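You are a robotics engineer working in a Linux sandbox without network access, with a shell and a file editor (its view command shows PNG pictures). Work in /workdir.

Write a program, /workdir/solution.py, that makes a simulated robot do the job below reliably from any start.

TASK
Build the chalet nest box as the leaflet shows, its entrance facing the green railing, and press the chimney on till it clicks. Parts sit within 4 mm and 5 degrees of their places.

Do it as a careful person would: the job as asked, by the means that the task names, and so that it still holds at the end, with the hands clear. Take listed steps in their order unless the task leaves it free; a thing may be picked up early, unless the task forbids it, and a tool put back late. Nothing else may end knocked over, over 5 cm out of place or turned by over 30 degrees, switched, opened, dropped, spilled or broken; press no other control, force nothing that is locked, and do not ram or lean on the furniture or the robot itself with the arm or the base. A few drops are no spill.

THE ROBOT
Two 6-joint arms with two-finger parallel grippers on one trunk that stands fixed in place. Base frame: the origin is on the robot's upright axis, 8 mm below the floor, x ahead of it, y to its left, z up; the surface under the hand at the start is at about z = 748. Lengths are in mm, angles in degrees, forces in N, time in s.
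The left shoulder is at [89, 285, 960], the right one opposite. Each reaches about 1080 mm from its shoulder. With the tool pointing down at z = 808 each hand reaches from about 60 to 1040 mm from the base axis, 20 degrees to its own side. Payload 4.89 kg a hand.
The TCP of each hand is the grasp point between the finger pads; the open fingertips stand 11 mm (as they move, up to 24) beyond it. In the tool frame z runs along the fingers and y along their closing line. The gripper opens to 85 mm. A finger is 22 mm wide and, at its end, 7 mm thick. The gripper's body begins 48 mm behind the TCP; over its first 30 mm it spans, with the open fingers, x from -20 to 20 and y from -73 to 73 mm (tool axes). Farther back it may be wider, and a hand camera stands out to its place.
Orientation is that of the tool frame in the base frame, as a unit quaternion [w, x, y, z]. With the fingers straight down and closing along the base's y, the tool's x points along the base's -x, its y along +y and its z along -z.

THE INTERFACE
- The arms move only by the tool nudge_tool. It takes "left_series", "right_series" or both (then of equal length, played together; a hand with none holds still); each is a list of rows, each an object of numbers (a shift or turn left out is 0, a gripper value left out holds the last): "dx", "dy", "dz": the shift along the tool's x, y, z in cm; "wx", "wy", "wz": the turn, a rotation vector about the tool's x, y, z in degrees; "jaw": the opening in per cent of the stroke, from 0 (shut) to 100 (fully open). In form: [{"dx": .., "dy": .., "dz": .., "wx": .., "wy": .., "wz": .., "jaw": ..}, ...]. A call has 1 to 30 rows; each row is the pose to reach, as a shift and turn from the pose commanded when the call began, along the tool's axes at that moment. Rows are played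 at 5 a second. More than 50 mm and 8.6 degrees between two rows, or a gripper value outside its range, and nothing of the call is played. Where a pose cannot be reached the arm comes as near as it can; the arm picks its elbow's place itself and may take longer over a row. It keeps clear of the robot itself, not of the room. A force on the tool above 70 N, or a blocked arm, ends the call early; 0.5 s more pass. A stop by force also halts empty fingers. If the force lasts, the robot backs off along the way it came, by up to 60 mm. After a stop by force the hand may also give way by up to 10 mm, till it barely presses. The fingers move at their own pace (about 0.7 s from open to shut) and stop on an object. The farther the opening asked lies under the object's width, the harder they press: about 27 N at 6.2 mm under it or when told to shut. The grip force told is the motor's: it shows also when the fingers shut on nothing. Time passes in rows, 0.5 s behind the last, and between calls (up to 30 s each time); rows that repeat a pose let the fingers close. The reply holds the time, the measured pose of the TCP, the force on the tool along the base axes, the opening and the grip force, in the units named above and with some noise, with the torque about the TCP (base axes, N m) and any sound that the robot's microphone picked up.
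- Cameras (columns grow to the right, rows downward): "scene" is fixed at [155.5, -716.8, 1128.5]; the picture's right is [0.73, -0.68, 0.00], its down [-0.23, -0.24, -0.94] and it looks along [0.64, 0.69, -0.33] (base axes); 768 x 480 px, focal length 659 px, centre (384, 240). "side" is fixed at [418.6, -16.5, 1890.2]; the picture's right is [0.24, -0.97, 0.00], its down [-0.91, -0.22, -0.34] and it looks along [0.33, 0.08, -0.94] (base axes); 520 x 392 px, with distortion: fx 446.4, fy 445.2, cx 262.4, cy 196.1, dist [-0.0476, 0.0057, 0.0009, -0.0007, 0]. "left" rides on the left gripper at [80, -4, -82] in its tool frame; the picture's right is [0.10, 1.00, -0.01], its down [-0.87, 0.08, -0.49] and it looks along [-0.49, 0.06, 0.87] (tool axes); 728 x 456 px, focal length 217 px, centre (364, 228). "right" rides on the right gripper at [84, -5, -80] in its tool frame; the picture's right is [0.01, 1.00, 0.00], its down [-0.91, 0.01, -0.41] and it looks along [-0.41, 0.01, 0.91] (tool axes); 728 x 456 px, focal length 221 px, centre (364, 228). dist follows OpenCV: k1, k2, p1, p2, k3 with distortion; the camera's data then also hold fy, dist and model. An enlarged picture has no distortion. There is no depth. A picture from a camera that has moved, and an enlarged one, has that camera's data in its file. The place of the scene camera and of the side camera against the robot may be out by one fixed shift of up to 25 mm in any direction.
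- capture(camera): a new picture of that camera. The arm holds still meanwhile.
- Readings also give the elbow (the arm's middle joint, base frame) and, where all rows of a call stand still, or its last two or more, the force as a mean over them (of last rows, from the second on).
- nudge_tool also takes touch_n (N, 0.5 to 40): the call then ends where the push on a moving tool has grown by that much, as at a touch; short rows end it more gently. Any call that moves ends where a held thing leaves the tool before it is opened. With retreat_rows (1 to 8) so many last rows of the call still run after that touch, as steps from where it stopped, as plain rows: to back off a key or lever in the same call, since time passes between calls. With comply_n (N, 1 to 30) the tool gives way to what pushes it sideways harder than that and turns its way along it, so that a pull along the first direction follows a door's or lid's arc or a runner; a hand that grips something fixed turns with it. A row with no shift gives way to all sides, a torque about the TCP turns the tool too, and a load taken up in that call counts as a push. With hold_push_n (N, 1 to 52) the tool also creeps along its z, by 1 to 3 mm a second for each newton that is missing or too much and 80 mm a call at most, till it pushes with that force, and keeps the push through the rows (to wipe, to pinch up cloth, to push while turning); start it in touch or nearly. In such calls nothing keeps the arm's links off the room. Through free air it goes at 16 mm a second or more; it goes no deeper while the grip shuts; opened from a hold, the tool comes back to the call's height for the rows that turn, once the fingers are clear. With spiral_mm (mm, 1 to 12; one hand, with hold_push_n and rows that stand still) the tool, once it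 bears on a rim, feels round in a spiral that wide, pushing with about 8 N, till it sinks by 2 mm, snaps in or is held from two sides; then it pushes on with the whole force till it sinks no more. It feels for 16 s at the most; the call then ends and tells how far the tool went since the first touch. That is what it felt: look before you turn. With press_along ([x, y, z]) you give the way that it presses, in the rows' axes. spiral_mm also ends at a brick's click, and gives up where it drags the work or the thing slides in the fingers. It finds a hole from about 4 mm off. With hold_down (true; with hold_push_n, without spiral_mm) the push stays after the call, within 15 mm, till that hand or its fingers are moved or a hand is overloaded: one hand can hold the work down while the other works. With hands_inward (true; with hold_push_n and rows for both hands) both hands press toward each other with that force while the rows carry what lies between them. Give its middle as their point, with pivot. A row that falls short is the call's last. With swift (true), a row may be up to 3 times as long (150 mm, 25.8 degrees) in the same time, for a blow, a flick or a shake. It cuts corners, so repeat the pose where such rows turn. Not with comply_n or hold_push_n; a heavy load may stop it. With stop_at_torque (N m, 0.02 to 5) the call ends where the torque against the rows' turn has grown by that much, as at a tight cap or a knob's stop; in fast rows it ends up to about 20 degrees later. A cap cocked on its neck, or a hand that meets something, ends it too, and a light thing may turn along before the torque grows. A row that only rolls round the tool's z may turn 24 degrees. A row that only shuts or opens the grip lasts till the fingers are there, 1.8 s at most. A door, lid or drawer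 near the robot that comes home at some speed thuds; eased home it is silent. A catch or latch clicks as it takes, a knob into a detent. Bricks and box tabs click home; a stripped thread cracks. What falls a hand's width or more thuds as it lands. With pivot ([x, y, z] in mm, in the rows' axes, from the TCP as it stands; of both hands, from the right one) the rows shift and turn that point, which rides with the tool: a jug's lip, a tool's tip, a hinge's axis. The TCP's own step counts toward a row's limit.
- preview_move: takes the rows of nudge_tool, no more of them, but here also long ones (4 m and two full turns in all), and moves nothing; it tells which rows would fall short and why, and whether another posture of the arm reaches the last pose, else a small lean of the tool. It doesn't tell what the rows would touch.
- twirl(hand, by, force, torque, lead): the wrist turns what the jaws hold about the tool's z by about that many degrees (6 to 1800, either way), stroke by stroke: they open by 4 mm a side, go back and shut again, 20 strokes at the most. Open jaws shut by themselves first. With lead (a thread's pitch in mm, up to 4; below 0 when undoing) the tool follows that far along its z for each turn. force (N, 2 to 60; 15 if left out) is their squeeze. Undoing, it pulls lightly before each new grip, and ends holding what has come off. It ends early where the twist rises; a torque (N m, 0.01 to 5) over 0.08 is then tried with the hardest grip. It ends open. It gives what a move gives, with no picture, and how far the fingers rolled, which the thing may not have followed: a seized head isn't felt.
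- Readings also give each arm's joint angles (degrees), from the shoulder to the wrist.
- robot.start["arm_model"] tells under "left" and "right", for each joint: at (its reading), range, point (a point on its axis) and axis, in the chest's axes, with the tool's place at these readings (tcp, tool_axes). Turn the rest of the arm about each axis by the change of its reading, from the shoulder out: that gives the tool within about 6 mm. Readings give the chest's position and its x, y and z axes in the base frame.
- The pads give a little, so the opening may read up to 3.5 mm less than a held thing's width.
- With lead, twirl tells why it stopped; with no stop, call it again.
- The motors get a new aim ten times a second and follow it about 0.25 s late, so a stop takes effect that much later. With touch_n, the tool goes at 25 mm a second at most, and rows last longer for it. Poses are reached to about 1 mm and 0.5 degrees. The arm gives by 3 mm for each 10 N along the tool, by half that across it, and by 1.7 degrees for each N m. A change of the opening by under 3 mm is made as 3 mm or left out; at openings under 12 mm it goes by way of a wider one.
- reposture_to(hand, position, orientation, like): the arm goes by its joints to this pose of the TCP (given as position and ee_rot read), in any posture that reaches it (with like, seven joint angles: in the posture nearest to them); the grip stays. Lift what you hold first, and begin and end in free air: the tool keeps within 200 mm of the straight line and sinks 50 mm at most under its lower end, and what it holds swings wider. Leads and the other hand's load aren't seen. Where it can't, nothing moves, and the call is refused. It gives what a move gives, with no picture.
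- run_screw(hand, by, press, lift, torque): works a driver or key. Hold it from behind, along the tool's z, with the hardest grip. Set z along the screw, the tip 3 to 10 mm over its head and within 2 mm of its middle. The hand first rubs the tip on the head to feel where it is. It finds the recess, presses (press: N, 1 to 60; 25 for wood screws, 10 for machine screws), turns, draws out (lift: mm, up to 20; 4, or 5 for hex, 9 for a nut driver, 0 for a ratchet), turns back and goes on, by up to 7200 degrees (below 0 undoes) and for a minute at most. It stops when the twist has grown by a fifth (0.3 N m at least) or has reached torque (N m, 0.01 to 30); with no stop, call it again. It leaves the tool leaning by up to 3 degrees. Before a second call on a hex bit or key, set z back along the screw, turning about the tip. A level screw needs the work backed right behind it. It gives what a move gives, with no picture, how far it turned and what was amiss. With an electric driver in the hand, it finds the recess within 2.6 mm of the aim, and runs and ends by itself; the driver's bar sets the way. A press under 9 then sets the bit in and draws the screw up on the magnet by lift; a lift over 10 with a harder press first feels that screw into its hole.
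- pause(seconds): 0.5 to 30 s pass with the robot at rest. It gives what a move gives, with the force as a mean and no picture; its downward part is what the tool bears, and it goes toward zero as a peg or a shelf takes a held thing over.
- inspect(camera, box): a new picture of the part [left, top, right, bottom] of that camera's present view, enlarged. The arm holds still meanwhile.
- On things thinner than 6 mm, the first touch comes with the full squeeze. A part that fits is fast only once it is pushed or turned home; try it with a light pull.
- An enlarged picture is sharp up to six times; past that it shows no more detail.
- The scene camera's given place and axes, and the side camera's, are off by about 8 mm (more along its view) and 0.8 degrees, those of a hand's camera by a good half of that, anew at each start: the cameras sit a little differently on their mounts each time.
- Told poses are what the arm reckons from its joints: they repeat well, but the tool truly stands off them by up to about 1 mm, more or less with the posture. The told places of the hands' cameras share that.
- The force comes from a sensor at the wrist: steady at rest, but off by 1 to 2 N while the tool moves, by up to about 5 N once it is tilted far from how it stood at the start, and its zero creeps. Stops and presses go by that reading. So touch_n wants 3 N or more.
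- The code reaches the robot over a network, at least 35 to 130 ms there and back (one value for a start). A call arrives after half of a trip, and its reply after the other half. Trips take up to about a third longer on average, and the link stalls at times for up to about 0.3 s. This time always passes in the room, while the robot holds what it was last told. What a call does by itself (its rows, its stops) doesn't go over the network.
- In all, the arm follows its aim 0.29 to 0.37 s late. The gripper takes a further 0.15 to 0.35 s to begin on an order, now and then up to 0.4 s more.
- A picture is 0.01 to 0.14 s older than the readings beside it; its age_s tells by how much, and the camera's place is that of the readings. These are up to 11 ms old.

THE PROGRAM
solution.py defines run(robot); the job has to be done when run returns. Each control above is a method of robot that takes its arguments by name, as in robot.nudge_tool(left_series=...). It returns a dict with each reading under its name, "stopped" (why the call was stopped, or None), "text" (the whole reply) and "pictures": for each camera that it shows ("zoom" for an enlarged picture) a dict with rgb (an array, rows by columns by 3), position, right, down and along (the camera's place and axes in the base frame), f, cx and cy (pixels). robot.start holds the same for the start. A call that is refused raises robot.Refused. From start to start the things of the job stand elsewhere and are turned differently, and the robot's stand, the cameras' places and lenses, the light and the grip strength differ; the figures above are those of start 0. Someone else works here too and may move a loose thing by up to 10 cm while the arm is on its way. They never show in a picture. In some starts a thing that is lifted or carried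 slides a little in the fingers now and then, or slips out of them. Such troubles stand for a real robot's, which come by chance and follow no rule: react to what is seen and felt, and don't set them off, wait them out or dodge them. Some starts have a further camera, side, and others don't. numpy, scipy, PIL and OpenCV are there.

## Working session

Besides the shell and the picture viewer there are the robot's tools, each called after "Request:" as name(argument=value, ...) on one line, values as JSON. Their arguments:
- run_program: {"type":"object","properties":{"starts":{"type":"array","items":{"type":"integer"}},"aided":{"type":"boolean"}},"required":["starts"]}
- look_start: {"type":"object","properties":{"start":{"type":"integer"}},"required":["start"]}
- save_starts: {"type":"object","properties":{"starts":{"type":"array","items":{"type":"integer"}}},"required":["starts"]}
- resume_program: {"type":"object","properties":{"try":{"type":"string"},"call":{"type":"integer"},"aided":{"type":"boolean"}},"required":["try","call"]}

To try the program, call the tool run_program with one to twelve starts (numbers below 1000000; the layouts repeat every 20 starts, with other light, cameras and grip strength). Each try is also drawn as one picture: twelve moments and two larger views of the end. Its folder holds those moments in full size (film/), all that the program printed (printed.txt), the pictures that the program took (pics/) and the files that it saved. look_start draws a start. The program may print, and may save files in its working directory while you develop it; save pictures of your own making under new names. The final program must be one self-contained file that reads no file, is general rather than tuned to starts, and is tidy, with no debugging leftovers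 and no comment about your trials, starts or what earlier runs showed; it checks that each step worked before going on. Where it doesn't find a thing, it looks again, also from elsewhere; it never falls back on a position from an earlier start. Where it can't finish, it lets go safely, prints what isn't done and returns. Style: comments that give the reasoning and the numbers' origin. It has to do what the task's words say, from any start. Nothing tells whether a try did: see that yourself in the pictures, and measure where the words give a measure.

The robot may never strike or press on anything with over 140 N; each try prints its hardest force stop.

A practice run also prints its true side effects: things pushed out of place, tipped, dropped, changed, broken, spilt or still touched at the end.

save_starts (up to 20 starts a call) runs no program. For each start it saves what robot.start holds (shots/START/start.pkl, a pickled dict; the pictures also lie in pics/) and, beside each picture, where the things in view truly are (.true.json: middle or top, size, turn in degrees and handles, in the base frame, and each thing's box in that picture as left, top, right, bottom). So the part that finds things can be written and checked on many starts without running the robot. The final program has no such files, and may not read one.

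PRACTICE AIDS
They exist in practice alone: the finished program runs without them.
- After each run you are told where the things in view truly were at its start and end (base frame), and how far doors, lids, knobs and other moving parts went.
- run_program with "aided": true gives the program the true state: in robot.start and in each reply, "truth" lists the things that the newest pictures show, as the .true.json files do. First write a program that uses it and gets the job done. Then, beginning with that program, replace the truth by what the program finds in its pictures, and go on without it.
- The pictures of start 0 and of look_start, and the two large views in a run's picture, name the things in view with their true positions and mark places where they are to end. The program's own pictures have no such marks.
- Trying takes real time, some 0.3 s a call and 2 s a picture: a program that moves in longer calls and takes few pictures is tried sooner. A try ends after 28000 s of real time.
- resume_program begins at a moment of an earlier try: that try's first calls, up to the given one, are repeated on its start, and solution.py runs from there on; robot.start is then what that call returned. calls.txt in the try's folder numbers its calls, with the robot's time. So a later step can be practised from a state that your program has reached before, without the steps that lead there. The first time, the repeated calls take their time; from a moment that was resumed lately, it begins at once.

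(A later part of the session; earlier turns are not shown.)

```bash
cd /workdir && cat src/60_plans.py
```

```text
# ======================================================================================
# Choosing a hold on a part, and a way through the air
# ======================================================================================

HOVER = 75.0    # a part lifted so far clears the tallest loose part, a 60 mm gable
ABOVE = 24.0    # over the mouth of its joint, a part has room even if it has slid in the fingers
JOINT_DEPTH = {"long log": 20, "short log": 20, "entrance gable": 20, "plain gable": 20,
               "ridge beam": 15, "roof board": PEG_LENGTH, "chimney": TENON}
JOINT_SPAN = {"long log": CORNER_X, "short log": CORNER_Y, "entrance gable": CORNER_Y, "plain gable": CORNER_Y,
              "ridge beam": CORNER_X, "roof board": CORNER_X, "chimney": 0}

# Where the fingers take a part: y of the held strip, its width, heights of the fingertips over
# the part's foot, and places along it.  Logs are held deep, so that they cannot rock; gables
# above the entrance; boards by the batten; the chimney by its overhanging cap.
ALONG = (0, 20, -20, 36, -36, 52, -52, 68, -68, 84, -84)
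LOG_HOLDS = [(0, 14, (15, 27), ALONG)]
GABLE_HOLDS = [(0, 14, (31, 44), (0, 15, -15)), (0, 14, (14,), (46, -46))]
HOLDS = {"long log": LOG_HOLDS, "short log": LOG_HOLDS, "entrance gable": GABLE_HOLDS, "plain gable": GABLE_HOLDS,
         "ridge beam": [(0, 14, (10, 20), ALONG)], "roof board": [(BATTEN_Y, 14, (10,), (0, 15, -15))],
         "chimney": [(0, 32, (20,), (0,))]}
# A part that has fallen flat is taken by its foot and top: their distance, and places along it.
FLAT_HOLDS = {"long log": (LOG_HEIGHT, ALONG), "short log": (LOG_HEIGHT, ALONG), "ridge beam": (RIDGE_HEIGHT, ALONG),
              "entrance gable": (59.5, (0,)), "plain gable": (59.5, (0,))}
EDGE_DEPTH = 9.0    # so far a slanting finger gets under the edge of a board that lies on its batten
SPARE, LEAST_SPARE = 12.0, 6.0    # the fingers open so much wider than the part
PITCHES = (0, 12, -12, 24, -24, 35, -35, 45, -45, 55, -55, 62, 69)
# Angles by which the fingers may be off the held faces, and the mm per degree that they then open wider.
LEANS = {**dict.fromkeys(HOLDS, ((0, 8, -8, 16, -16, 23, -23), 1.3)), "roof board": ((0, 4, -4, 8, -8, 12, -12), 0.5),
         "chimney": ((0, 8, -8, 16, -16, 24, -24, 32, -32), 0.4)}
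EDGE_LEANS = ((0, 12, -12, 24, -24, 32, -32, 40, -40), 0.4)

Hold = namedtuple("Hold", "cost tool width")    # the tool's pose in the part's frame
Plan = namedtuple("Plan", "cost arm part hold lean gap")
Shove = namedtuple("Shove", "cost arm tool stroke drags")
NO_WAY = 1000.0
HANDY = np.array([520.0, 0.0])    # where both hands reach well


def twists(kind):
    """The turns about its upright after which a part is the same as before."""
    return [turn(z=yaw) for yaw in range(0, 360, {"chimney": 90, "roof board": 360}.get(kind, 180))]


def holds_on(kit, kind, strip, width, heights, places, best=0):
    """Holds on a strip (a frame with y across it).  Pitching the hand over it stretches the reach."""
    width, heights, places = (np.multiply(size, kit.scale) for size in (width, heights, places))
    shape, spheres = kit.shapes[kind], hand_spheres(width + 10)
    for yaw, pitch, height, x in itertools.product(range(0, 360, 90 if kind == "chimney" else 180),
                                                   PITCHES, heights, places[np.abs(places) < shape.high[0]]):
        # The pads' middle, 10 mm behind their 22 mm wide ends, lies so far over their lowest corner.
        rise = 10 * np.cos(np.radians(pitch)) + 11 * np.sin(np.radians(abs(pitch)))
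        tool = (kit.scaled(strip) @ shift(x, 0, height + rise) @ turn(z=yaw) @ turn(y=180 + pitch)
                @ shift(z=10 - fingertip(width)))
        cost = abs(pitch) * (1 + abs(pitch) / 60) + 0.7 * abs(abs(x) - best) + 2 * (height - heights[0])
        if kind == "roof board":    # pitched toward the camera, it would hide the box
            cost += 0.5 * max(-pitch - 12, 0)
        if (shape.distance(apply(tool, spheres[:, :3])) > spheres[:, 3]).all():
            yield Hold(cost + 2 * max(abs(x) - 40, 0), tool, width)


@functools.cache
def holds(kit, kind, fallen=False):
    """All holds on a part that stands, or the further ones on one that has fallen; the plainest come first."""
    if fallen and kind == "chimney":    # on its side or on its cap, it is taken by its shaft
        strips = [(shift(z=14) @ turn(*about) @ shift(z=-14), 28, (12,), (0,), 0)
                  for about in ((90, 0), (-90, 0), (0, 90), (0, -90), (180, 0))]
    elif fallen and kind == "roof board":    # upside down or on end, it is taken by an edge, beside the batten
        strips = [(turn(z=yaw) @ shift(0, half - EDGE_DEPTH, 4) @ turn(x=-90), 8, (0,), (0,) + places, 0)
                  for yaws, half, places in (((0, 180), 58, (45, -45)), ((90, 270), 100, (32, -32))) for yaw in yaws]
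    elif fallen:    # 36 mm off the middle leaves the middle to the other hand
        width, places = FLAT_HOLDS[kind]
        strips = [(shift(0, y, width / 2) @ turn(x=90 * np.sign(y)), width, (3.5, 8), places, 36) for y in THICK]
        strips.append((np.eye(4), 14, (width - 7,), places))    # out of a cleft, it is drawn by its top 7 mm
    else:
        strips = [(shift(y=y), *rest) for y, *rest in HOLDS[kind]]
    return sorted((hold for strip in strips for hold in holds_on(kit, kind, *strip)), key=lambda hold: hold.cost)


def on_foot_and_top(tool):
    """Whether the fingers close along the part's upright, with the tool so in the part's frame."""
    return abs(tool[2, 1]) > 0.5


def taking(part, hold, lean):
    """The tool's pose, and the way back from there, which is as upright as the held faces allow.

    Leaning fingers tip a narrow part on its foot's edge as they shut.  At a board they lean
    about the lower fingertip, which has to stay over it; the board turns as it is lifted.
    """
    if part.kind == "chimney":    # it is turned instead, and small enough to be drawn toward the arm
        tool = part.pose @ turn(z=lean) @ hold.tool
        return tool, -tool[:3, 2]
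    if part.kind == "roof board" and on_foot_and_top(hold.tool):    # the lower finger levers the edge up
        pivot = [0, np.sign(lean) * hold.width / 2, fingertip(hold.width) - EDGE_DEPTH]
        tool = part.pose @ hold.tool @ turned_about(pivot, [-lean], shift(y=-lean * EDGE_LEANS[1] / 2))
        return tool, -tool[:3, 2]
    out, height = (hold.width / 2 + 13, 10) if part.kind == "roof board" else (hold.width / 2, 0)
    pivot = [0, hold.tool[1, 3] - np.sign(lean) * out, height]
    across = (part.pose @ hold.tool)[:3, 1]
    return part.pose @ turned_about(pivot, [lean], hold.tool), unit(UP - across[2] * across)


def access_cost(arm, tool, way, gap, obstacles, held=None):
    """What speaks against coming to this pose in a straight line from tool + way.

    The weights make a millimetre of missing room as bad as 4 degrees of pitch, and keep the
    arm off the ends of its reach and roll, and on its own side, where there is a choice.
    What has failed once is not tried again within 12 mm and 7 degrees while there are other ways.
    """
    poses = np.array([shift(*way * share) @ tool for share in (0, 0.15, 0.35, 0.65, 1)])
    if not arm.reaches(poses).all():
        return np.inf
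    room = arm.clearance(poses, gap, obstacles, held).min()
    if room < 1.2:
        return np.inf
    failures = sum(np.linalg.norm((tool - failed)[:3, 2:] * [100, 1]) < 12 for failed in arm.failures)
    return (0.6 * max(arm.stretch(poses).max() - 775, 0) + 4 * max(7 - room, 0) + 20 * max(2.5 - room, 0)
            + 0.6 * max(np.abs(arm.roll(poses)).max() - 130, 0) + 0.02 * abs(arm.roll(tool))
            + 0.03 * abs(tool[1, 3] - arm.base[1]) + 80 * failures)


def straddles(tool, gap, width, obstacles):
    """Whether the shutting pads would catch something else, such as the railing that a log leans on."""
    swept = np.vstack([lattice((-10, 0, 10), (-y, y), fingertip(max(2 * y, width)) - np.arange(0, 30, 2.5))
                       for y in np.arange(0, gap / 2, 2.5)])
    return any(body.distance(apply(tool, swept)).min() < 0 for body in obstacles)


def placing_cost(arm, kind, goal, hold, obstacles):
    """What speaks against setting a part so held at the goal, and the goal's easiest twist."""
    way = goal[:3, 2] * (JOINT_DEPTH[kind] + ABOVE)
    return min(((access_cost(arm, goal @ twist @ hold.tool, way, hold.width + SPARE, obstacles), twist)
                for twist in twists(kind)), key=lambda option: option[0])


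def hardest_placing(arms, kit, floor, furniture):
    """The cost of the harder roof board with the floor so: at the far slope the hand has to lean back."""
    box = [floor] + [kit.body(kind, floor.pose @ place) for kind, place in kit.steps]
    return max(min(hold.cost + placing_cost(arm, body.kind, body.pose, hold, furniture + box[:i])[0]
                   for hold in holds(kit, body.kind) for arm in arms)
               for i, body in enumerate(box) if body.kind == "roof board")


def plan_transfer(arms, kit, part, goal, obstacles):
    """The easiest way to take the part up and, if a goal is given, to set it there in that hold."""
    best = Plan(NO_WAY, None, part, None, 0, 0)
    choice = [(hold, LEANS[part.kind]) for hold in holds(kit, part.kind)]
    if goal is None and (part.kind in FLAT_HOLDS or tilt(part.pose) > 30):
        leans = EDGE_LEANS if part.kind == "roof board" else ((0,), 0)
        choice += [(hold._replace(cost=hold.cost + 100), leans) for hold in holds(kit, part.kind, fallen=True)]
    for (hold, (leans, wider)), arm in itertools.product(choice, arms):
        if hold.cost >= best.cost or arm.stretch(part.pose @ hold.tool) > MOST_STRETCH + 5 * max(leans):
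            continue    # no lean makes up for that
        placing = 0 if goal is None else placing_cost(arm, part.kind, goal, hold, obstacles)[0]
        for lean, spare in itertools.product(leans, (SPARE, LEAST_SPARE)):
            cost = hold.cost + placing + 4 * abs(lean) + 2.5 * (SPARE - spare)
            if cost < best.cost:
                (tool, way), gap = taking(part, hold, lean), hold.width + spare + wider * abs(lean)
                cost += access_cost(arm, tool, HOVER * way, gap, obstacles) if tilt(tool) > 112 else np.inf
                if cost < best.cost and not straddles(tool, gap, hold.width, obstacles):
                    best = Plan(cost, arm, part, hold, lean, gap)
    return best


def pokes(arms, point, obstacles, yaws=(0, 45, 90, 135)):
    """Ways (cost, arm, tool) to bring the lowest corner of the shut fingertips down to a point."""
    for arm, pitch, yaw in itertools.product(arms, (0, 10, 20, 30, 45), yaws):
        tool = turn(z=heading(point - arm.base)) @ turn(y=180 - pitch) @ turn(z=yaw)
        corners = apply(tool, lattice((-11, 11), (-7, 7), [fingertip(0)]))
        tool = shift(*point - corners[corners[:, 2] < corners[:, 2].min() + 0.1].mean(0)) @ tool
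        cost = pitch + access_cost(arm, tool, -HOVER * tool[:3, 2], 0, obstacles)
        if cost < NO_WAY:
            yield cost, arm, tool


def plan_shove(arms, kit, part, table, obstacles):
    """A stroke of the shut fingers that slides a wedged or far part to where it can be taken."""
    best = Shove(NO_WAY, None, None, None, False)
    outline, across = apply(part.pose, part.shape.edge), unit(np.cross(part.pose[:3, 0], UP))
    plumbs = [part.middle + aside * across + np.outer(np.arange(120, -1, -1), UP) for aside in (0, 12, -12)]
    presses = [poke for plumb in plumbs for top in plumb[part.distance(plumb) < 0][:1]
               for poke in pokes(arms, top, obstacles)]
    for length, yaw in itertools.product((40, 80, 130), range(0, 360, 90)):
        way = turn(z=heading(part.pose[:3, 0]) + yaw)[:3, 0]
        moved = part.at(shift(*length * way) @ part.pose)
        swept = np.vstack([outline + step * way for step in range(10, length + 1, 10)])
        if (to_table_edge(table, moved.corners) < min(25, to_table_edge(table, part.corners))
                or any(body.distance(swept).min() < min(body.distance(outline).min(), 0) - 4 for body in obstacles)):
            continue
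        then = (length / 2 + min(plan_transfer(arms, kit, moved, None, obstacles).cost, NO_WAY / 2)
                - length * way[:2] @ unit(HANDY - part.middle[:2]))
        # The fingertips come down 20 mm behind it, and low enough to catch a part that lies flat.
        behind = part.middle + way * (((part.corners - part.middle) @ way).min() - 20)
        behind[2] = part.corners[:, 2].min() + 4
        shoves = [Shove(*poke, (length + 12) * way, False) for poke in pokes(arms, behind, obstacles + [part])]
        # Where there is no room for that, they press on it and drag it.
        shoves = shoves or [Shove(cost + 100, arm, tool, length * way, True) for cost, arm, tool in presses]
        for shove in shoves:
            cost = shove.cost + then + access_cost(shove.arm, shove.tool, shove.stroke, 0, obstacles)
            if cost < best.cost:
                best = shove._replace(cost=cost)
    return best


def plan_handover(giver, taker, kit, spot, obstacles):
    """A pose for the giver and a hold for the taker, both hands leaning 45 degrees toward the part."""
    part = giver.held
    in_part = giver.as_body(smallest=0, grown=4).at(inverse(part.pose))
    spheres = hand_spheres(2 * THICK[1] + 2 * SPARE)
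    free = [hold for hold in holds(kit, part.kind)
            if (in_part.distance(apply(hold.tool, spheres[:, :3])) > spheres[:, 3] + 3).all()][:6]
    along_fingers = turn(z=90 - heading(inverse(part.pose)[:3, 2])) @ shift(*-part.shape.middle)
    options = []
    for yaw in range(-60, 61, 20):
        pose = shift(*spot) @ turn(z=yaw + 90 + 90 * giver.side) @ turn(x=-45) @ along_fingers
        tool = pose @ inverse(part.pose)
        cost = access_cost(giver, tool, 0 * UP, giver.gap, obstacles, part) + 0.2 * abs(yaw)
        around = obstacles + [giver.as_body(tool)]
        options += [(cost + hold.cost + access_cost(taker, pose @ hold.tool, HOVER * pose[:3, 2],
                                                    hold.width + 2 * SPARE, around), tool, hold) for hold in free]
    return min(options, key=lambda option: option[0], default=(np.inf, None, None))


class Mouths:
    """Where the two ends of a joint may truly lie, and so where to aim next.

    The pictures tell the joint's place to about 0.7 mm; the parts under its two ends each have
    0.8 mm of play besides.  An end that is aimed within 0.9 mm goes in; rounded edges lead
    some in from twice as far.
    """

    def __init__(self, half_span):
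        dice = np.random.default_rng(0)
        self.half_span = half_span
        self.guesses = 0.7 * dice.standard_t(4, (3000, 1, 2)) + dice.uniform(-0.8, 0.8, (3000, 2, 2)) * (half_span > 0)
        self.belief = np.ones(len(self.guesses))

    def _misses(self, x, y, yaw):
        sway = np.radians(yaw) * self.half_span
        return np.abs(self.guesses - [[x, y - sway], [x, y + sway]]).max(2)

    def next_aim(self, tried, caught):
        """(x, y, yaw) to try, after those ends caught with the part standing as `tried`."""
        misses = self._misses(*tried)
        self.belief *= np.where(np.where(caught, misses > 0.9, misses < 1.8), 1, 0.1).prod(1)
        steps = np.arange(-4, 4.1, 0.4)
        return max(lattice(steps, steps, (0, -0.4, 0.4) if self.half_span else (0,)),
                   key=lambda aim: (self._misses(*aim) < 0.9).all(1) @ self.belief)


def route(arm, goal, gap, obstacles, berth):
    """Poses to the goal that keep clear of everything, by the shortest chain of straight legs."""
    ends = np.array([arm.aim, goal])
    room = arm.clearance(ends, gap, obstacles, arm.held) - 1
    stretch = max(MOST_STRETCH, arm.stretch(ends).max()) + 2

    def free(poses):
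        """The way keeps that berth; where an end is tighter, it has to gain it within 200 mm."""
        away = np.linalg.norm(poses[:, None, :3, 3] - ends[:, :3, 3], axis=2)
        needed = np.minimum((room + berth * away / 200).min(1), berth)
        return (arm.stretch(poses) < stretch) & (arm.clearance(poses, gap, obstacles, arm.held) > needed)

    # Corners lie beside and over the ends, never lower, and not close to the trunk.
    sideways = (-220, -70, 0, 70, 220)
    offsets = lattice(sideways, sideways, (10, 50, 110, 200, 320))
    corners = np.array([shift(*offset) @ pose for end in ends
                        for pose in (end, arm.posed(end[:3, 3], -UP, arm.roll(end))) for offset in offsets])
    corners = np.vstack([ends, corners[free(corners) & (corners[:, 0, 3] > 330)]])
    marks = np.c_[corners[:, :3, 3], 150 * corners[:, :3, 2], 0.5 * arm.roll(corners)]
    distinct = np.r_[0, 1, 2 + np.unique(marks[2:] // 10, axis=0, return_index=True)[1]]
    corners, lengths = corners[distinct], cdist(marks[distinct], marks[distinct]) + 30

    @functools.cache
    def passable(i, j):
        return all(free(arm.way(corners[i], corners[j], *steps)).all() for steps in ((60, 20), (12, 4)))

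    for _ in range(600):
        before, chain = dijkstra(lengths, indices=1, return_predecessors=True)[1], [0]
        while before[chain[-1]] >= 0:
            chain.append(before[chain[-1]])
        legs = list(zip(chain, chain[1:]))
        blocked = [leg for leg in legs if not passable(*leg)]
        if not blocked:
            return np.vstack([arm.way(corners[i], corners[j]) for i, j in legs]) if legs else None
        for i, j in blocked:    # other legs from these corners are then doubtful, too
            lengths[i, j] = lengths[j, i] = np.inf
            lengths[[i, j]] += 25
    return None
```

```bash
cd /workdir && cat src/80_job.py
```

```text
# ======================================================================================
# Building
# ======================================================================================

TOUCH = 4.0    # N: just over the 2 N by which the force of a moving tool may be off
HARDEST = 180  # the cost of setting a part in with about 65 degrees of pitch, at the end of the reach
PATIENCE = 20  # rounds of moving or looking that may pass without another part being built in


class Builder(Bench):
    def steps_left(self):
        return [step for step in self.kit.steps if not any(body.pose is step[1] for body in self.built)]

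    def next_place(self, part):
        return next(place for kind, place in self.steps_left() if kind == part.kind)

    def grown_box(self, place=None):
        """The box as it will stand when it is that place's turn, or else when it is finished."""
        before = itertools.takewhile(lambda step: step[1] is not place, self.kit.steps)
        return [self.floor] + [self.kit.body(kind, self.floor.pose @ pose) for kind, pose in before]

    def turn_floor(self):
        """If a roof slope would be out of reach, turn the bare floor by a sill, by as little as will do."""
        def turned(yaw, pose):
            return turned_about(self.floor.middle, yaw * UP, pose)

        def cost(yaw):
            return hardest_placing(self.arms, self.kit, self.floor.at(turned(yaw, self.floor.pose)), self.furniture)

        if cost(0) < HARDEST:
            return
        yaw = next((yaw for yaw in (10, -10, 15, -15, 20, -20, 25, -25) if cost(yaw) < 0.7 * HARDEST), 0)
        for part in self.loose:
            if self.floor.at(turned(yaw, self.floor.pose)).distance(apply(part.pose, part.shape.edge)).min() < 4:
                self.take(self.plan(part))
                self.set_aside(self.holder())
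                raise Trouble(f"the {part.kind} was in the floor's way")
        gap = 2 * THICK[1] + 2 * SPARE
        tools = [self.floor.pose @ self.kit.scaled(shift(x, 0, DECK + 4)) @ turn(z=90 * way) @ turn(y=180)
                 @ shift(z=-fingertip(14)) for x in (CORNER_X, -CORNER_X) for way in (1, -1)]
        arm, tool = min(itertools.product(self.arms, tools), key=lambda option: sum(
            access_cost(option[0], turned(one, option[1]), HOVER * UP, gap, self.furniture) for one in (0, yaw)))
        self.travel(arm, shift(z=HOVER) @ tool, gap)
        if not arm.go(tool, step=5, touch_n=TOUCH + 1):
            arm.grip(0)
            arm.play([turned(one, tool) for one in np.linspace(0, yaw, 20)])
            arm.grip(gap)
            self.floor.pose = turned(yaw, self.floor.pose)
        arm.move(shift(z=HOVER) @ arm.aim)
        pictures = self.look_round(self.floor.middle)
        self.follow_box(pictures, self.standing(), (8, 8, 0, 0, 0, 6))
        self.take_stock(pictures)

    # ---- taking a part ----

    def plan(self, part, goal=None, gone=None):
        """How to take the part as things stand, or as they would with another part gone."""
        outline = apply(part.pose, part.shape.edge)
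        lifted = np.vstack([outline + rise * UP for rise in range(6, 70, 8)])
        pinned = any(other.distance(lifted).min() < min(other.distance(outline).min(), 0) - 3
                     for other in self.loose if other not in (part, gone))
        return plan_transfer([] if pinned else self.arms, self.kit, part, goal,
                             [body for body in self.obstacles() if body not in (part, gone)])

    def later_cost(self, part, place, goal=None):
        return plan_transfer(self.arms, self.kit, part, goal, self.furniture + self.grown_box(place)).cost

    def rescues(self, kind):
        """Plans to take the parts of later kinds that the growing box would shut in."""
        for part in self.loose:
            if part.kind != kind and self.floor.distance([part.middle])[0] < 150:
                later = self.later_cost(part, self.next_place(part))
                if later > 150 and (plan := self.plan(part)).cost < later / 4:
                    yield plan

    def choose(self, kind):
        """Which part to take next, and how; the like parts left over have to suit the later places."""
        if kind in self.missing():
            self.take_stock(self.look_over_table(np.array([-400, -130, 130, 420]) + self.dice.uniform(-60, 60, 4)))
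        parts = sorted(filter(self.over_floor, self.loose), key=lambda part: part.middle[2])[-1:]
        if not parts:    # nothing lies on the box
            for plan in self.rescues(kind):
                return plan
            parts = [part for part in self.loose if part.kind == kind]
        if not parts:
            raise Trouble(f"no {kind} is to be seen", self.floor.middle)
        place, *later = [place for one, place in self.steps_left() if one == kind]
        plans = [self.plan(part, self.floor.pose @ place if part.kind == kind else None) for part in parts]
        # Where no single hold serves, the part has to be passed on or set down in between.
        for i, part in enumerate(parts):
            if plans[i].arm is None:
                plan = self.plan(part)
                plans[i] = plan._replace(cost=plan.cost + NO_WAY)
        costs = [[2 * plan.cost for plan in plans]]    # what is hard now may be easy once its neighbours are gone
        costs += [[self.later_cost(part, one, self.floor.pose @ one) for part in parts]
                  for one in later[:len(parts) - 1]]
        return plans[linear_sum_assignment(costs)[1][0]]

    def holder(self):
        return next((arm for arm in self.arms if arm.held), None)

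    def take(self, plan):
        """Take the part up; if it cannot be had as it lies, take its neighbour, or else push it out."""
        if plan.arm:
            return self.pick(plan)
        part = plan.part
        outline = apply(part.pose, part.shape.edge)
        for neighbour in sorted(without(self.loose, part), key=lambda one: one.distance(outline).min())[:3]:
            if self.plan(part, gone=neighbour).arm and (plan := self.plan(neighbour)).arm:
                return self.pick(plan)
        self.shove(part)

    def shove(self, part):
        _, arm, tool, stroke, drags = plan_shove(self.arms, self.kit, part, self.table, without(self.obstacles(), part))
        if arm is None:
            raise Trouble(f"no hand can get at the {part.kind}", part.middle)
        self.travel(arm, tool @ shift(z=-HOVER))
        arm.grip(0)
        touched = arm.go(tool @ shift(z=4 * drags), step=5, touch_n=TOUCH + 1)
        if drags and touched:
            arm.go(shift(*stroke) @ arm.aim, step=4, hold_push_n=2 * TOUCH, press_along=(-tool[2, :3]).tolist())
            arm.aim = arm.pose
        elif not touched:
            arm.go(shift(*stroke) @ tool, step=5, touch_n=TOUCH + 1)
            arm.move(shift(*-8 * unit(stroke)) @ arm.aim)
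        arm.move(arm.aim @ shift(z=-HOVER))
        self.loose.remove(part)
        arm.failures.append(tool)
        raise Trouble(f"the {part.kind} had to be pushed free", part.middle + stroke / 2)

    def sight(self, arm, part):
        """Refit the part in a picture from close by.  Whether it is still there."""
        pictures, others = [self.look(arm)], without(self.standing(), part) + self.box()
        seen = fit(part, pictures, others, [1.5, 1.5, 0.3, 0.01, 0.01, 0.7], (3, 3, 0, 0, 0, 0))
        score, best = likeliest(self.kit, seen, pictures, others)
        if score > SURE and best is seen:
            part.pose = seen.pose
        return part.pose is seen.pose

    @staticmethod
    def shut_on(arm, part, tool, hold, lean=0):
        """Shut the fingers, which stand at about that pose.  Whether they have the part."""
        arm.grip(0)
        if -4 < arm.gap - hold.width < 4 + abs(lean) / 6:    # leaning pads meet it at a slant, till it is lifted
            # The pads square the part; what the arm missed its aim by remains in the other directions.
            miss = as_six(inverse(arm.pose) @ tool) * [1, 0, 1, 0, 1, 0]
            arm.held, arm.skew = part.at(motion(miss) @ inverse(hold.tool)), 0
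        return arm.held is not None

    def pick(self, plan):
        """Take the part up.  It may be moved while the hand is on its way, so look twice on the way down."""
        arm, part = plan.arm, plan.part
        tool, way = taking(part, plan.hold, plan.lean)
        self.travel(arm, shift(*HOVER * way) @ tool, plan.gap)
        there = self.sight(arm, part)
        if there:
            arm.move(shift(*38 * way) @ taking(part, plan.hold, plan.lean)[0])
            there = self.sight(arm, part)
            tool, way = taking(part, plan.hold, plan.lean)
        there = (there and not arm.go(tool, step=5, touch_n=TOUCH + 1)
                 and self.shut_on(arm, part, tool, plan.hold, plan.lean))
        self.loose.remove(part)
        if not there:
            arm.failures.append(tool)
            arm.grip(plan.gap)
            arm.move(shift(*HOVER * way) @ tool, step=25)
            raise Trouble(f"the {part.kind} was not to be had where it had been", part.middle)
        if part.kind == "roof board":    # its batten is too low for the pads to square it fully
            arm.skew = min(abs(plan.lean), 12)
        arm.move(shift(*HOVER * way) @ tool, step=25)
        # One that lay in the box, or that has swung down as it was lifted, has to go higher.
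        rim = max(body.corners[:, 2].max() for body in self.box()) if self.over_floor(arm.load()) else self.table[2, 3]
        short = rim + 15 - arm.load().corners[:, 2].min()
        if short > 0:
            arm.move(shift(z=short) @ arm.aim, step=25)

    @staticmethod
    def let_go(arm, way):
        part, arm.held = arm.load(), None
        arm.grip(min(arm.gap + SPARE, STROKE))
        arm.move(shift(*way) @ arm.aim, step=15)
        return part

    def hand_over(self, giver):
        """Pass a part that is held by its edges to the other hand, which takes it by its faces."""
        taker = self.other(giver)
        # Between the shoulders, well inside the table's edge, and as low as there is room: it might slip.
        for height, y in itertools.product((130, 200, 270, 340), (0, 100, -100, 200, -200)):
            spot = np.array([self.table[0, 3] - 250, y, self.table[2, 3] + height])
            cost, pose, hold = plan_handover(giver, taker, self.kit, spot, self.obstacles())
            if cost < NO_WAY and min(body.distance([spot])[0] for body in self.box()) > 110:
                break
        else:
            raise Trouble(f"the hands cannot pass the {giver.held.kind}")
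        self.travel(giver, pose)
        part = giver.load()
        if not self.fly(taker, part.pose @ shift(z=HOVER) @ hold.tool, hold.width + 2 * SPARE):
            raise Trouble(f"the {taker.hand} hand finds no way to the other one")
        pictures = [self.look(arm) for arm in self.arms]
        part.pose = fit_motion([part], pictures, [], giver.pose @ shift(z=12), [5, 1, 5, 1 + giver.skew, 4, 1],
                               (8, 0, 5, giver.skew, 6, 0)) @ part.pose
        tool = part.pose @ hold.tool
        if taker.go(tool, step=5, touch_n=2 * TOUCH) or not self.shut_on(taker, part, tool, hold):
            taker.grip(hold.width + 2 * SPARE)
            taker.move(part.pose @ shift(z=HOVER) @ hold.tool)
            raise Trouble(f"the {taker.hand} hand missed the {part.kind}")
        self.let_go(giver, -HOVER * giver.aim[:3, 2])
        return taker

    def set_aside(self, arm):
        """Put the held part on a free spot, as near as can be to where both hands reach well."""
        part, obstacles = arm.held, self.furniture + self.loose + self.grown_box()
        spots = apply(self.table, lattice(range(-330, 151, 40), range(-520, 521, 40), [0]))
        spots = sorted(spots, key=lambda spot: np.linalg.norm(spot[:2] - HANDY))
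        # It is stood upright if the hold allows that.
        rests = [resting(part.shape, turn(*roll)) for roll in ((0, 0), (90, 0), (-90, 0), (0, 90), (0, -90))]
        rests = [rest for rest in rests if tilt(rest @ inverse(part.pose)) > 120]

        def free(there):
            """It keeps a finger's room from the other parts, and a hand's from the box."""
            outline, tool = apply(there.pose, part.shape.edge), shift(z=5) @ there.pose @ inverse(part.pose)
            return (to_table_edge(self.table, outline) > 25 and self.floor.distance(outline).min() > 60
                    and all(body.distance(outline).min() > 28 for body in self.standing())
                    and access_cost(arm, tool, HOVER * UP, arm.gap + SPARE, obstacles) < 60)

        yaws = self.dice.uniform(0, 30) + np.arange(0, 360, 30)
        options = (part.at(shift(*spot) @ turn(z=yaw) @ rest) for rest in rests for spot in spots for yaw in yaws)
        options = list(itertools.islice(filter(free, options), 16))
        if not options:
            raise Trouble(f"there is no free spot for the {part.kind}")
        # Best is a pose from which a single hold brings it to its place.
        place = self.next_place(part)
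        handy = (one for one in options if self.later_cost(one, place, self.floor.pose @ place) < NO_WAY)
        there = next(handy, options[0])
        self.travel(arm, shift(z=HOVER) @ there.pose @ inverse(part.pose))
        self.measure(arm, 10)
        arm.go(shift(z=-6) @ there.pose @ inverse(part.pose), step=5, touch_n=2 * TOUCH)
        self.loose.append(there)
        self.let_go(arm, HOVER * UP)

    # ---- setting it in ----

    def side_view(self, point, others):
        """The scene camera's picture of the box and a point, laid true on the box."""
        half_way = (point - self.floor.middle) / 2
        side = self.watch(point - half_way, max(210, np.linalg.norm(half_way) + 130))
        self.anchor(side, self.box(), others, [3, 3, 6, 0.2, 0.2, 0.2], (3, 3, 0, 0, 0, 0))
        return side

    def measure(self, arm, slid):
        """Find the box, and the part in the fingers, in the same pictures: camera errors cancel."""
        part, close = arm.load(), self.look(arm)
        others = self.standing() + [Body(part.kind, part.shape, part.pose, margin=2)]
        followed = self.over_floor(part) and self.follow_box([close], others)    # a board may hide it
        side = self.side_view(part.middle, others)
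        if self.over_floor(part) and not followed and joint_support(self.box(), [side], others) < BOX_SURE:
            raise Trouble("the box is not where it was", self.floor.middle)
        # Between the pads a part can only slide in their plane and turn about the closing line.
        others, skew = self.standing() + self.box(), arm.skew
        doubt = [5, 0.5 + skew / 4, 5, 0.03 + skew / 2, 4, 0.03 + skew / 4]
        fits = [part.at(fit_motion([part], [close, side], others, arm.pose @ shift(z=12), doubt,
                                   (far, 0, far, skew, far, 0)) @ part.pose) for far in (slid, 2.5 * slid)]
        part = max(fits, key=lambda one: support(one, [close, side], others) + 0.05 * (one is fits[0]))
        # The side view has told its height and pitch.  A long part's place over the joint shows best from above.
        if JOINT_SPAN[part.kind]:
            moved = fit_motion([part], [close], others, part.pose, [3, 0.5, 1.5, 0.01, 0.01, 0.01], (3, 0, 0, 0, 0, 0))
            part.pose = part.pose @ shift(*(inverse(part.pose) @ moved @ part.pose)[:2, 3])
        seen = support(part, [close, side], others) > SURE
        if seen:
            arm.held.pose = inverse(arm.pose) @ part.pose
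        return seen

    def over(self, arm, place, height):
        """The tool's pose that holds the part so high over its place."""
        return self.floor.pose @ place @ shift(z=height) @ inverse(arm.held.pose)

    def offset(self, arm, place):
        return as_six(inverse(self.floor.pose @ place) @ arm.load().pose)

    def lower(self, arm, place, span):
        """Lower the part until it bears, and tell which of its two ends do."""
        force, moment = arm.force, arm.moment
        axes = (self.floor.pose @ place)[:3, :3]
        for _ in range(6):
            arm.go(self.over(arm, place, -3), step=3, touch_n=TOUCH)
            # The arm gives 3 mm for 10 N, and 10 N take a part over the rounded lip of a notch.
            arm.play([self.over(arm, place, self.offset(arm, place)[2] - 3.5)] * 3)
            push = (arm.force - force) @ axes[:, 2]
            if push > TOUCH or self.offset(arm, place)[2] < -2:
                break
        hand = inverse(arm.held.pose)[0, 3]
        bearing = hand - (arm.moment - moment) @ axes[:, 1] / max(push, TOUCH)
        return np.array([bearing < (hand + span) / 2, bearing > (hand - span) / 2]) | (span == 0)

    def seat(self, arm, place):
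        """Lower the held part into its joint; where it lands on the rim, lift it and aim anew.

        Sliding it about on the rim would only drag the light parts under it along.
        """
        kind = arm.held.kind
        depth, span = JOINT_DEPTH[kind] * self.kit.scale, JOINT_SPAN[kind] * self.kit.scale
        if not self.reach(arm, self.over(arm, place, depth + ABOVE)):
            return False
        self.park(self.other(arm))
        if not self.measure(arm, 10):
            return False
        mouths, aim = Mouths(span), np.zeros(3)
        for _ in range(10):
            aside = place @ shift(*aim[:2]) @ turn(z=aim[2])
            if arm.go(self.over(arm, aside, depth + 6), step=5, touch_n=2 * TOUCH):
                arm.move(self.over(arm, place, depth + HOVER))
                raise Trouble(f"something lies on the place of the {kind}", self.floor.middle)
            self.measure(arm, 4)
            arm.move(self.over(arm, aside, depth + 2.5), step=10)
            caught = self.lower(arm, aside, span)
            # The shallowest rim is 6 mm high.  The chimney may stop at its catch, half way down.
            height = self.offset(arm, place)[2]
            if height < (7 if kind == "chimney" else 4.5):
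                arm.move(self.over(arm, aside, height))
                if kind == "chimney" or (caught.all() and height < 2.2):
                    return True
                # With one end on the rim it may have turned in the fingers.  The pictures tell.
                if self.measure(arm, 5) and self.sits(arm.load(), place, 3):
                    return True
            aim = mouths.next_aim(self.offset(arm, place)[[0, 1, 5]], caught)
            arm.move(self.over(arm, aside, depth + 6), step=10)
        return False

    def sits(self, part, place, play):
        """Whether it is at its place, with neither joint more than `play` too high."""
        joints = np.outer((-1, 1), [JOINT_SPAN[part.kind], 0, 0])
        off = apply(inverse(self.floor.pose @ place) @ part.pose, joints) - joints
        return np.abs(off[:, :2]).max() < 4 and off[:, 2].max() < play

    def confirm(self, kind, place, pictures):
        """Whether the part is to be seen at its place.  It counts as built if it also sits right."""
        self.follow_box(pictures, self.standing() + [self.kit.body(kind, self.floor.pose @ place)])
        part, others = self.kit.body(kind, self.floor.pose @ place), self.standing() + self.box()
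        pictures = pictures + [self.side_view(part.middle, self.standing() + [part])]
        seen = max((fit(part.at(part.pose @ shift(z=rise)), pictures, others, [3, 3, 3, 0.3, 3, 2], (2, 2, 7, 0, 7, 0))
                    for rise in (0, 14)), key=lambda body: support(body, pictures, others))
        if credit(seen, pictures, others) < FOUND:    # an empty place has edges and wood round it, too
            return False
        # A part that rests on a rim is 6 mm or more too high at that end.  The chimney is yet to be pressed on.
        if self.sits(seen, place, 9 if kind == "chimney" else 4):
            self.built.append(self.kit.body(kind, place))
        else:
            self.loose.append(seen)
        return True

    def recheck(self, pictures):
        """Confirm anew the parts that nothing rests on, and those under any that fail."""
        while self.built:
            count, top = len(self.built), max(body.pose[2, 3] for body in self.built)
            for body in list(self.built):
                if body.kind == "roof board" or (body.pose[2, 3] > top - 1 and not self.clicked()):
                    self.built.remove(body)
                    self.confirm(body.kind, body.pose, pictures)
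            if len(self.built) == count:
                break

    def clicked(self):
        return any(arm.clicks for arm in self.arms)

    def press_chimney(self):
        """Press on the cap with shut fingers, harder each time, until the catch has clicked."""
        chimney = self.grown_box()[-1]
        top = apply(chimney.pose, chimney.shape.high * UP)
        options = list(pokes(self.arms, top + 10 * UP, self.obstacles(), yaws=(0,)))
        if not options:
            raise Trouble("no hand reaches the chimney's cap")
        _, arm, tool = min(options, key=lambda option: option[0])
        tool = shift(z=-10) @ tool
        self.travel(arm, shift(z=30) @ tool)
        arm.grip(0)
        arm.go(shift(z=-3) @ tool, step=3, touch_n=TOUCH)
        for force in (20, 35, 52, 52):    # push fits take 5 to 45 N
            arm.play([arm.aim] * 15, hold_push_n=force, press_along=(-tool[2, :3]).tolist())
            arm.aim = arm.pose
            if self.clicked():
                break
        arm.move(shift(z=50) @ tool, step=10)
        if not self.clicked():
            raise Trouble("the chimney has not clicked", top)

    # ---- the job ----

    def advance(self, kind, place):
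        """Do what brings the next part nearer to its place."""
        if not any(body.kind == "chimney" for body in self.built):
            for arm in self.arms:
                arm.clicks = 0
        if not self.holder():
            if not self.built and not any(map(self.over_floor, self.loose)):
                self.turn_floor()
            self.take(self.choose(kind))
        arm = self.holder()
        if on_foot_and_top(inverse(arm.held.pose)):
            arm = self.hand_over(arm)
        if arm.held.kind != kind or any(map(self.over_floor, self.loose)):
            return self.set_aside(arm)
        hold = Hold(0, inverse(arm.held.pose), arm.gap - 2)
        cost, twist = placing_cost(arm, kind, self.floor.pose @ place, hold, self.obstacles())
        if cost >= NO_WAY or tilt(hold.tool) < 115:
            return self.set_aside(arm)
        if not self.seat(arm, place @ twist):
            self.set_aside(arm)
            raise Trouble(f"the {kind} would not go in", self.floor.middle)
        self.let_go(arm, (self.floor.pose @ place)[:3, 2] * (JOINT_DEPTH[kind] + ABOVE))
        if not self.confirm(kind, place, [self.look(arm)]):
            raise Trouble(f"the {kind} is not to be seen at its place", self.floor.middle)

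    def look_again(self, spot):
        """See how things stand round a spot."""
        pictures = self.look_round(np.r_[spot[:2], self.table[2, 3]])
        at_box = self.floor.distance([np.r_[spot[:2], self.floor.middle[2]]])[0] < 60
        for kind, place in self.steps_left()[:1]:
            if at_box and kind in self.missing():    # it may have fallen into its place
                self.confirm(kind, place, pictures)
        self.take_stock(pictures)
        if at_box:
            self.recheck(pictures)

    def build(self):
        """Go on from whatever is seen, for as long as that still leads anywhere."""
        self.survey()
        spot, most, rounds = None, 0, 0
        while rounds < PATIENCE:
            try:
                if spot is not None:
                    self.look_again(spot)
                elif self.steps_left():
                    self.advance(*self.steps_left()[0])
                else:
                    self.press_chimney()
                    self.look_again(self.floor.middle)
                    if not self.steps_left():
                        return
                spot = None
            except (Trouble, self.robot.Refused) as trouble:
                print(f"{trouble}; going on from there")
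                spot = getattr(trouble, "spot", None)
            most, rounds = (len(self.built), 0) if len(self.built) > most else (most, rounds + 1)
        raise Trouble("no try has led further")

    def wind_up(self):
        """Leave the hands empty and clear of the work."""
        for arm in self.arms:
            with contextlib.suppress(Trouble, self.robot.Refused):
                if arm.held:
                    self.set_aside(arm)
            with contextlib.suppress(Trouble, self.robot.Refused):
                if arm.held:    # then it is set down right here, on whatever is under it
                    drop = arm.load().corners[:, 2].min() - self.table[2, 3] + 6
                    arm.go(shift(z=-drop) @ arm.aim, step=5, touch_n=2 * TOUCH)
                    self.let_go(arm, HOVER * UP)
                self.park(arm)


def run(robot):
    builder = Builder(robot)
    try:
        builder.build()
        print("The nest box is built, and its chimney has clicked.")
    except (Trouble, robot.Refused) as trouble:
        left = [kind for kind, _ in builder.steps_left()] if builder.kit else ["everything"]
        print(f"Not finished: {trouble}. Still to do: {', '.join(left) or 'pressing the chimney home'}.")
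    if builder.kit:
        builder.wind_up()
```

```bash
cd /workdir && N=30 python dev/sm.py 044_232 | tail -40; cat dev/hook.py
```

```text
== 044_start232 scale 0.992 min sight 0.60 meas 0.57 box 0.52 conf 0.01 downs 16 maxcost 1153  
   [36] PICK long log [721.7 -176.4 753.8] right cost 20
   [44] DROP long log seat [722. -176. 828.] over floor
   [53] confirm 0.18 [-0.1 0.4 -7.5 -0.1 -0.3 -0.2] box 0.62 NOT BUILT
   [53] stock: missing [] new [long log, [717., -168., 754.], [0., 0., 1.], 0.85] gone []
   [144] PICK long log [856.2 -141.3 753.8] right cost 22
   [154] !! [heard: thud]
   [154] DROP long log seat [807. -127. 845.] 
   [163] stock: missing [] new [long log, [786., -118., 753.], [-0., -0., 1.], 0.80] gone []
   [206] PICK short log [952.3 -266. 753.8] right cost 38
   [215] DROP short log pick [952. -265. 792.] 
   [223] stock: missing [] new [short log, [955., -270., 753.], [0., 0., 1.], 0.82] gone []
   [245] PICK short log [955.4 -269.6 753. ] right cost 54 pitch -12
   [254] DROP short log pick [954. -269. 772.] 
   [263] stock: missing [] new [short log, [954., -272., 753.], [0., 0., 1.], 0.85] gone []
   [284] PICK long log [898.5 -184.3 753.8] right cost 20
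   [293] DROP long log pick [898. -183. 828.] 
   [302] stock: missing [] new [long log, [898., -183., 753.], [-0., -0., 1.], 0.85] gone []
   [324] PICK long log [633.5 198. 753.8] left cost 43
   [334] DROP long log seat [601. 130. 913.] over floor
   [344] confirm 0.10 [0.2 2. -2.4 -0.2 -2. -1.4] box 0.59 NOT BUILT
   [344] stock: missing [] new [long log, [492., 207., 740.], [-0., 1., 0.], 0.77] gone []
   [345] PICK long log [492.1 207. 740.1] left cost 1114 pitch 0
   [353] HAND_OVER
   [376] PICK entrance gable [661.6 247.3 763.6] left cost 19
   ...
   [710] no hand can get at the chimney
   [721] GET_AT chimney [1110.1 -178.9 752.1]
   [721] no hand can get at the chimney
   [729] Not finished: no try has led further. Still to do: chimney.


# ---- dev hooks ----
import time as _t, pickle as _pk, sys as _sys
np.set_printoptions(suppress=True,precision=1,linewidth=200)
_S={'n':0,'pics':[],'log':[]}
def _wrap(cls,name,after=None,before=None):
    f=getattr(cls,name)
    def g(self,*a,**k):
        b=before(self,*a,**k) if before else None
        r=f(self,*a,**k)
        if after: after(self,r,b,*a,**k)
        return r
    setattr(cls,name,g)
def _bl(B): return [(b.kind,b.pose.copy()) for b in B]
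def _state(B):
    return dict(v2=1,n=_S['n'],mount=[c.mount for c in [a.camera for a in B.arms]+[B.scene_camera]],grey=[c.grey for c in [a.camera for a in B.arms]+[B.scene_camera]],scale=B.kit and B.kit.scale,table=B.table,floor=B.floor and B.floor.pose,loose=_bl(B.loose),built=_bl(B.built),leafsize=B.furniture and B.furniture[0].shape.high[1],leaflet=B.furniture and B.furniture[0].pose,
      held=[a.held and _bl([a.held])[0] for a in B.arms],aim=[a.aim for a in B.arms],reading=[{k:v for k,v in a.reading.items() if k.startswith(a.hand)} for a in B.arms])
def _pic(B,r,b,*a,**k):
    s=_state(B); s['cam']=([a.camera for a in B.arms]+[B.scene_camera]).index(r.camera); s['by']=_sys._getframe(2).f_code.co_name; _pk.dump(s,open('states.pkl','ab'))
_wrap(Bench,'look',_pic); _wrap(Bench,'watch',_pic)
_print=print
def print(*a): _print('[%d]'%_S['n'],*a,file=open('log.txt','a'))
def _sv(B,r,b):
    print('survey scale %.3f'%B.kit.scale,'table',as_six(B.table)[[0,1,2,5]],'leaflet',as_six(inverse(B.table)@B.furniture[0].pose)[[0,1,5]],'missing',B.missing(),[as_six(c.mount) for c in [a.camera for a in B.arms]+[B.scene_camera]],'cpu %.0f'%_t.process_time())
_wrap(Bench,'survey',_sv)
_wrap(Bench,'take_stock',lambda B,r,b,P: print('stock: missing',B.missing(),'new',[(p.kind,p.middle.round(),p.pose[2,:3].round(1),'%.2f'%support(p,best_pictures(P,p,4),without(B.loose,p)+B.box())) for p in B.loose if p not in b],'gone',[(p.kind,p.middle) for p in b if p not in B.loose]),lambda B,*a,**k:list(B.loose))
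_wrap(Builder,'pick',lambda B,r,b,p,*a:print('  picked d',as_six(inverse(b)@p.part.pose),'gap',p.arm.gap,'sup %.2f'%_S['sup']),lambda B,p,*a:(print('PICK',p.part.kind,p.part.middle,p.arm.hand,'cost %.0f pitch %.0f lean %d gap %.0f'%(p.cost,np.degrees(np.arcsin(p.hold.tool[2,0])),p.lean,p.gap),p.hold.tool[:3,3]),p.part.pose)[1])
_wrap(Builder,'measure',lambda B,r,b,arm,*a:print('  meas floor',as_six(inverse(b[0])@B.floor.pose)[[0,1,2,5]],'held',as_six(inverse(b[1])@arm.held.pose),'sup %.2f'%_S['sup'],'box',_S.get('box')),lambda B,arm,*a:(B.floor.pose,arm.held.pose))
_wrap(Bench,'follow_box',lambda B,r,b,*a:_S.update(box='%.2f'%np.mean(_S['log'])),lambda B,*a:_S['log'].clear())
_wrap(Builder,'sight',lambda B,r,b,*a:print('  sight',r,*['%.2f'%x for x in _S['log']]),lambda B,*a:_S['log'].clear())
_wrap(Builder,'lower',lambda B,r,b,arm,place,span:print('  down',B.offset(arm,place),'aim',min([as_six(inverse(B.steps_left()[0][1]@t)@place)[[0,1,5]] for t in twists(arm.held.kind)],key=lambda s:abs(s[2])),'F',arm.force,r))
_wrap(Builder,'confirm',lambda B,r,b,kind,place,*a:print('  confirm %.2f'%_S['sup'],as_six(inverse(B.floor.pose@place)@_S['body'].pose),'box',_S['box'],'' if len(B.built)>b else 'NOT BUILT'),lambda B,*a:len(B.built))
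for _n in ('hand_over','set_aside','press_chimney'): _wrap(Builder,_n,None,lambda B,*a,_n=_n:print(_n.upper()))
_wrap(Builder,'take',None,lambda B,p:p.arm or print('GET_AT',p.part.kind,p.part.middle))
def _pl(A,r,b,*a,**k):
    x=[l for l in A.reading['text'].split('\n') if not l.startswith(('left','right','chest','t:')) and 'as much as was asked' not in l]
    if x: print('  !!',x)
_wrap(Arm,'play',_pl)
_shut=Builder.shut_on
def _sh(arm,part,tool,*a):
    r=_shut(arm,part,tool,*a)
    if not r: print('  shut on gap',arm.gap,'F',arm.force,'miss',as_six(inverse(tool)@arm.pose))
    return r
Builder.shut_on=staticmethod(_sh)
_support=joint_support
def joint_support(*a,**k):
    _S['sup']=_support(*a,**k); _S['body']=a[0][0]; _S['log'].append(_S['sup']); return _S['sup']
class _R:
    def __init__(s,r): s.r=r; s.start=r.start; s.Refused=r.Refused
    def __getattr__(s,n):
        def f(**k): _S['n']+=1; return getattr(s.r,n)(**k)
        return f
_run=run
def run(robot): _run(_R(robot)); print('END cpu %.0f'%_t.process_time())
```

```bash
cd /workdir && d=$(ls -d runs/044*232*); echo $d; awk -F'[][]' '$2>=560' $d/log.txt | cut -c1-220 | head -50; sed -n '612,650p' $d/calls.txt | cut -c1-260
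```

```text
runs/044_start232
[560]   confirm 0.84 [-0.1  0.2 -0.9  0.4 -0.2  0.2] box 0.58 
[560] PICK roof board [ 805.2 -419.   744.7] right cost 12 pitch -0 lean 0 gap 26 [-0.  -6.  33.9]
[563]   sight True 0.91 0.43
[565]   sight True 0.91 0.44
[569] DROP roof board pick [ 804. -419.  801.] 
[569] dropped; going on from there
[577] stock: missing [] new [('roof board', array([ 804., -420.,  744.]), array([0., 0., 1.]), '0.87')] gone []
[577] PICK roof board [ 804.2 -419.7  744.3] right cost 12 pitch -0 lean 0 gap 26 [-0.  -6.  33.9]
[579]   sight True 0.91 0.44
[581]   sight True 0.91 0.44
[584]   picked d [-0.4  0.1  0.7 -0.  -0.  -0. ] gap 14.0 sup 0.44
[587]   meas floor [ 0.8  2.1 -0.1  0.2] held [-0.2 -0.6  1.1 -0.  -0.  -0. ] sup 0.67 box 0.52
[590]   meas floor [-1.  -0.8 -0.6  0.2] held [-0.1  0.  -0.5 -0.   0.1  0. ] sup 0.79 box 0.76
[593]   down [-0.   0.  -0.2  0.  -0.1 -0.2] aim [ 0. -0. -0.] F [ 1.9 -2.4  4.8] [ True  True]
[598]   confirm 0.91 [ 0.2 -1.1  0.2  0.  -0.  -0.1] box 0.74 
[598] PICK chimney [ 987.7 -181.   752.4] right cost 49 pitch -12 lean 0 gap 44 [-2.7  0.  44.8]
[600]   sight True 0.78
[602]   sight True 0.80
[606] DROP chimney pick [ 977. -182.  800.] 
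[606] dropped; going on from there
[615] stock: missing [] new [('chimney', array([1086., -178.,  753.]), array([ 0.,  0., -1.]), '0.49')] gone []
[615] GET_AT chimney [1085.9 -177.8  752.7]
[621] the chimney had to be pushed free; going on from there
[631] stock: missing [] new [('chimney', array([1092., -179.,  752.]), array([ 0.,  0., -1.]), '0.50')] gone []
[631] GET_AT chimney [1092.5 -179.3  752.3]
[637] the chimney had to be pushed free; going on from there
[647] stock: missing [] new [('chimney', array([1097., -180.,  753.]), array([ 0.,  0., -1.]), '0.51')] gone []
[647] GET_AT chimney [1097.  -180.4  752.9]
[653] the chimney had to be pushed free; going on from there
[661] stock: missing [] new [('chimney', array([1102., -182.,  752.]), array([-0., -0., -1.]), '0.52')] gone []
[661] GET_AT chimney [1101.8 -182.2  752.3]
[667] the chimney had to be pushed free; going on from there
[676] stock: missing [] new [('chimney', array([1106., -183.,  752.]), array([ 0.,  0., -1.]), '0.50')] gone []
[676] GET_AT chimney [1106.2 -183.2  751.6]
[682] the chimney had to be pushed free; going on from there
[691] stock: missing [] new [('chimney', array([1110., -179.,  752.]), array([-0.,  0., -1.]), '0.56')] gone []
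[691] GET_AT chimney [1110.  -179.3  752.1]
[691] no hand can get at the chimney; going on from there
[701] stock: missing [] new [] gone []
[701] GET_AT chimney [1110.3 -179.1  752.1]
[701] no hand can get at the chimney; going on from there
[710] stock: missing [] new [] gone []
[710] GET_AT chimney [1110.3 -178.8  752.1]
[710] no hand can get at the chimney; going on from there
[721] stock: missing [] new [] gone []
[721] GET_AT chimney [1110.1 -178.9  752.1]
[721] no hand can get at the chimney; going on from there
[729] stock: missing [] new [] gone []
[729] Not finished: no try has led further. Still to do: chimney.
[730] END cpu 189
612 965.5 s inspect
613 970.4 s nudge_tool
614 971.4 s nudge_tool
615 971.5 s inspect
616 979.2 s nudge_tool
617 981.4 s nudge_tool
618 985.4 s nudge_tool
619 989.5 s nudge_tool
620 990.5 s nudge_tool
621 991.9 s nudge_tool
622 994.1 s nudge_tool
623 994.2 s inspect
624 995.8 s nudge_tool
625 995.9 s inspect
626 1000.8 s nudge_tool
627 1002.8 s nudge_tool
628 1002.9 s inspect
629 1007.7 s nudge_tool
630 1011.5 s nudge_tool
631 1011.6 s inspect
632 1021.0 s nudge_tool
633 1023.0 s nudge_tool
634 1027.0 s nudge_tool
635 1031.1 s nudge_tool
636 1032.1 s nudge_tool
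637 1033.4 s nudge_tool
638 1038.4 s nudge_tool
639 1040.0 s nudge_tool
640 1040.1 s inspect
641 1045.0 s nudge_tool
642 1048.6 s nudge_tool
643 1048.7 s inspect
644 1051.1 s nudge_tool
645 1051.2 s inspect
646 1053.9 s nudge_tool
647 1054.0 s inspect
648 1063.0 s nudge_tool
649 1065.0 s nudge_tool
650 1069.0 s nudge_tool
```

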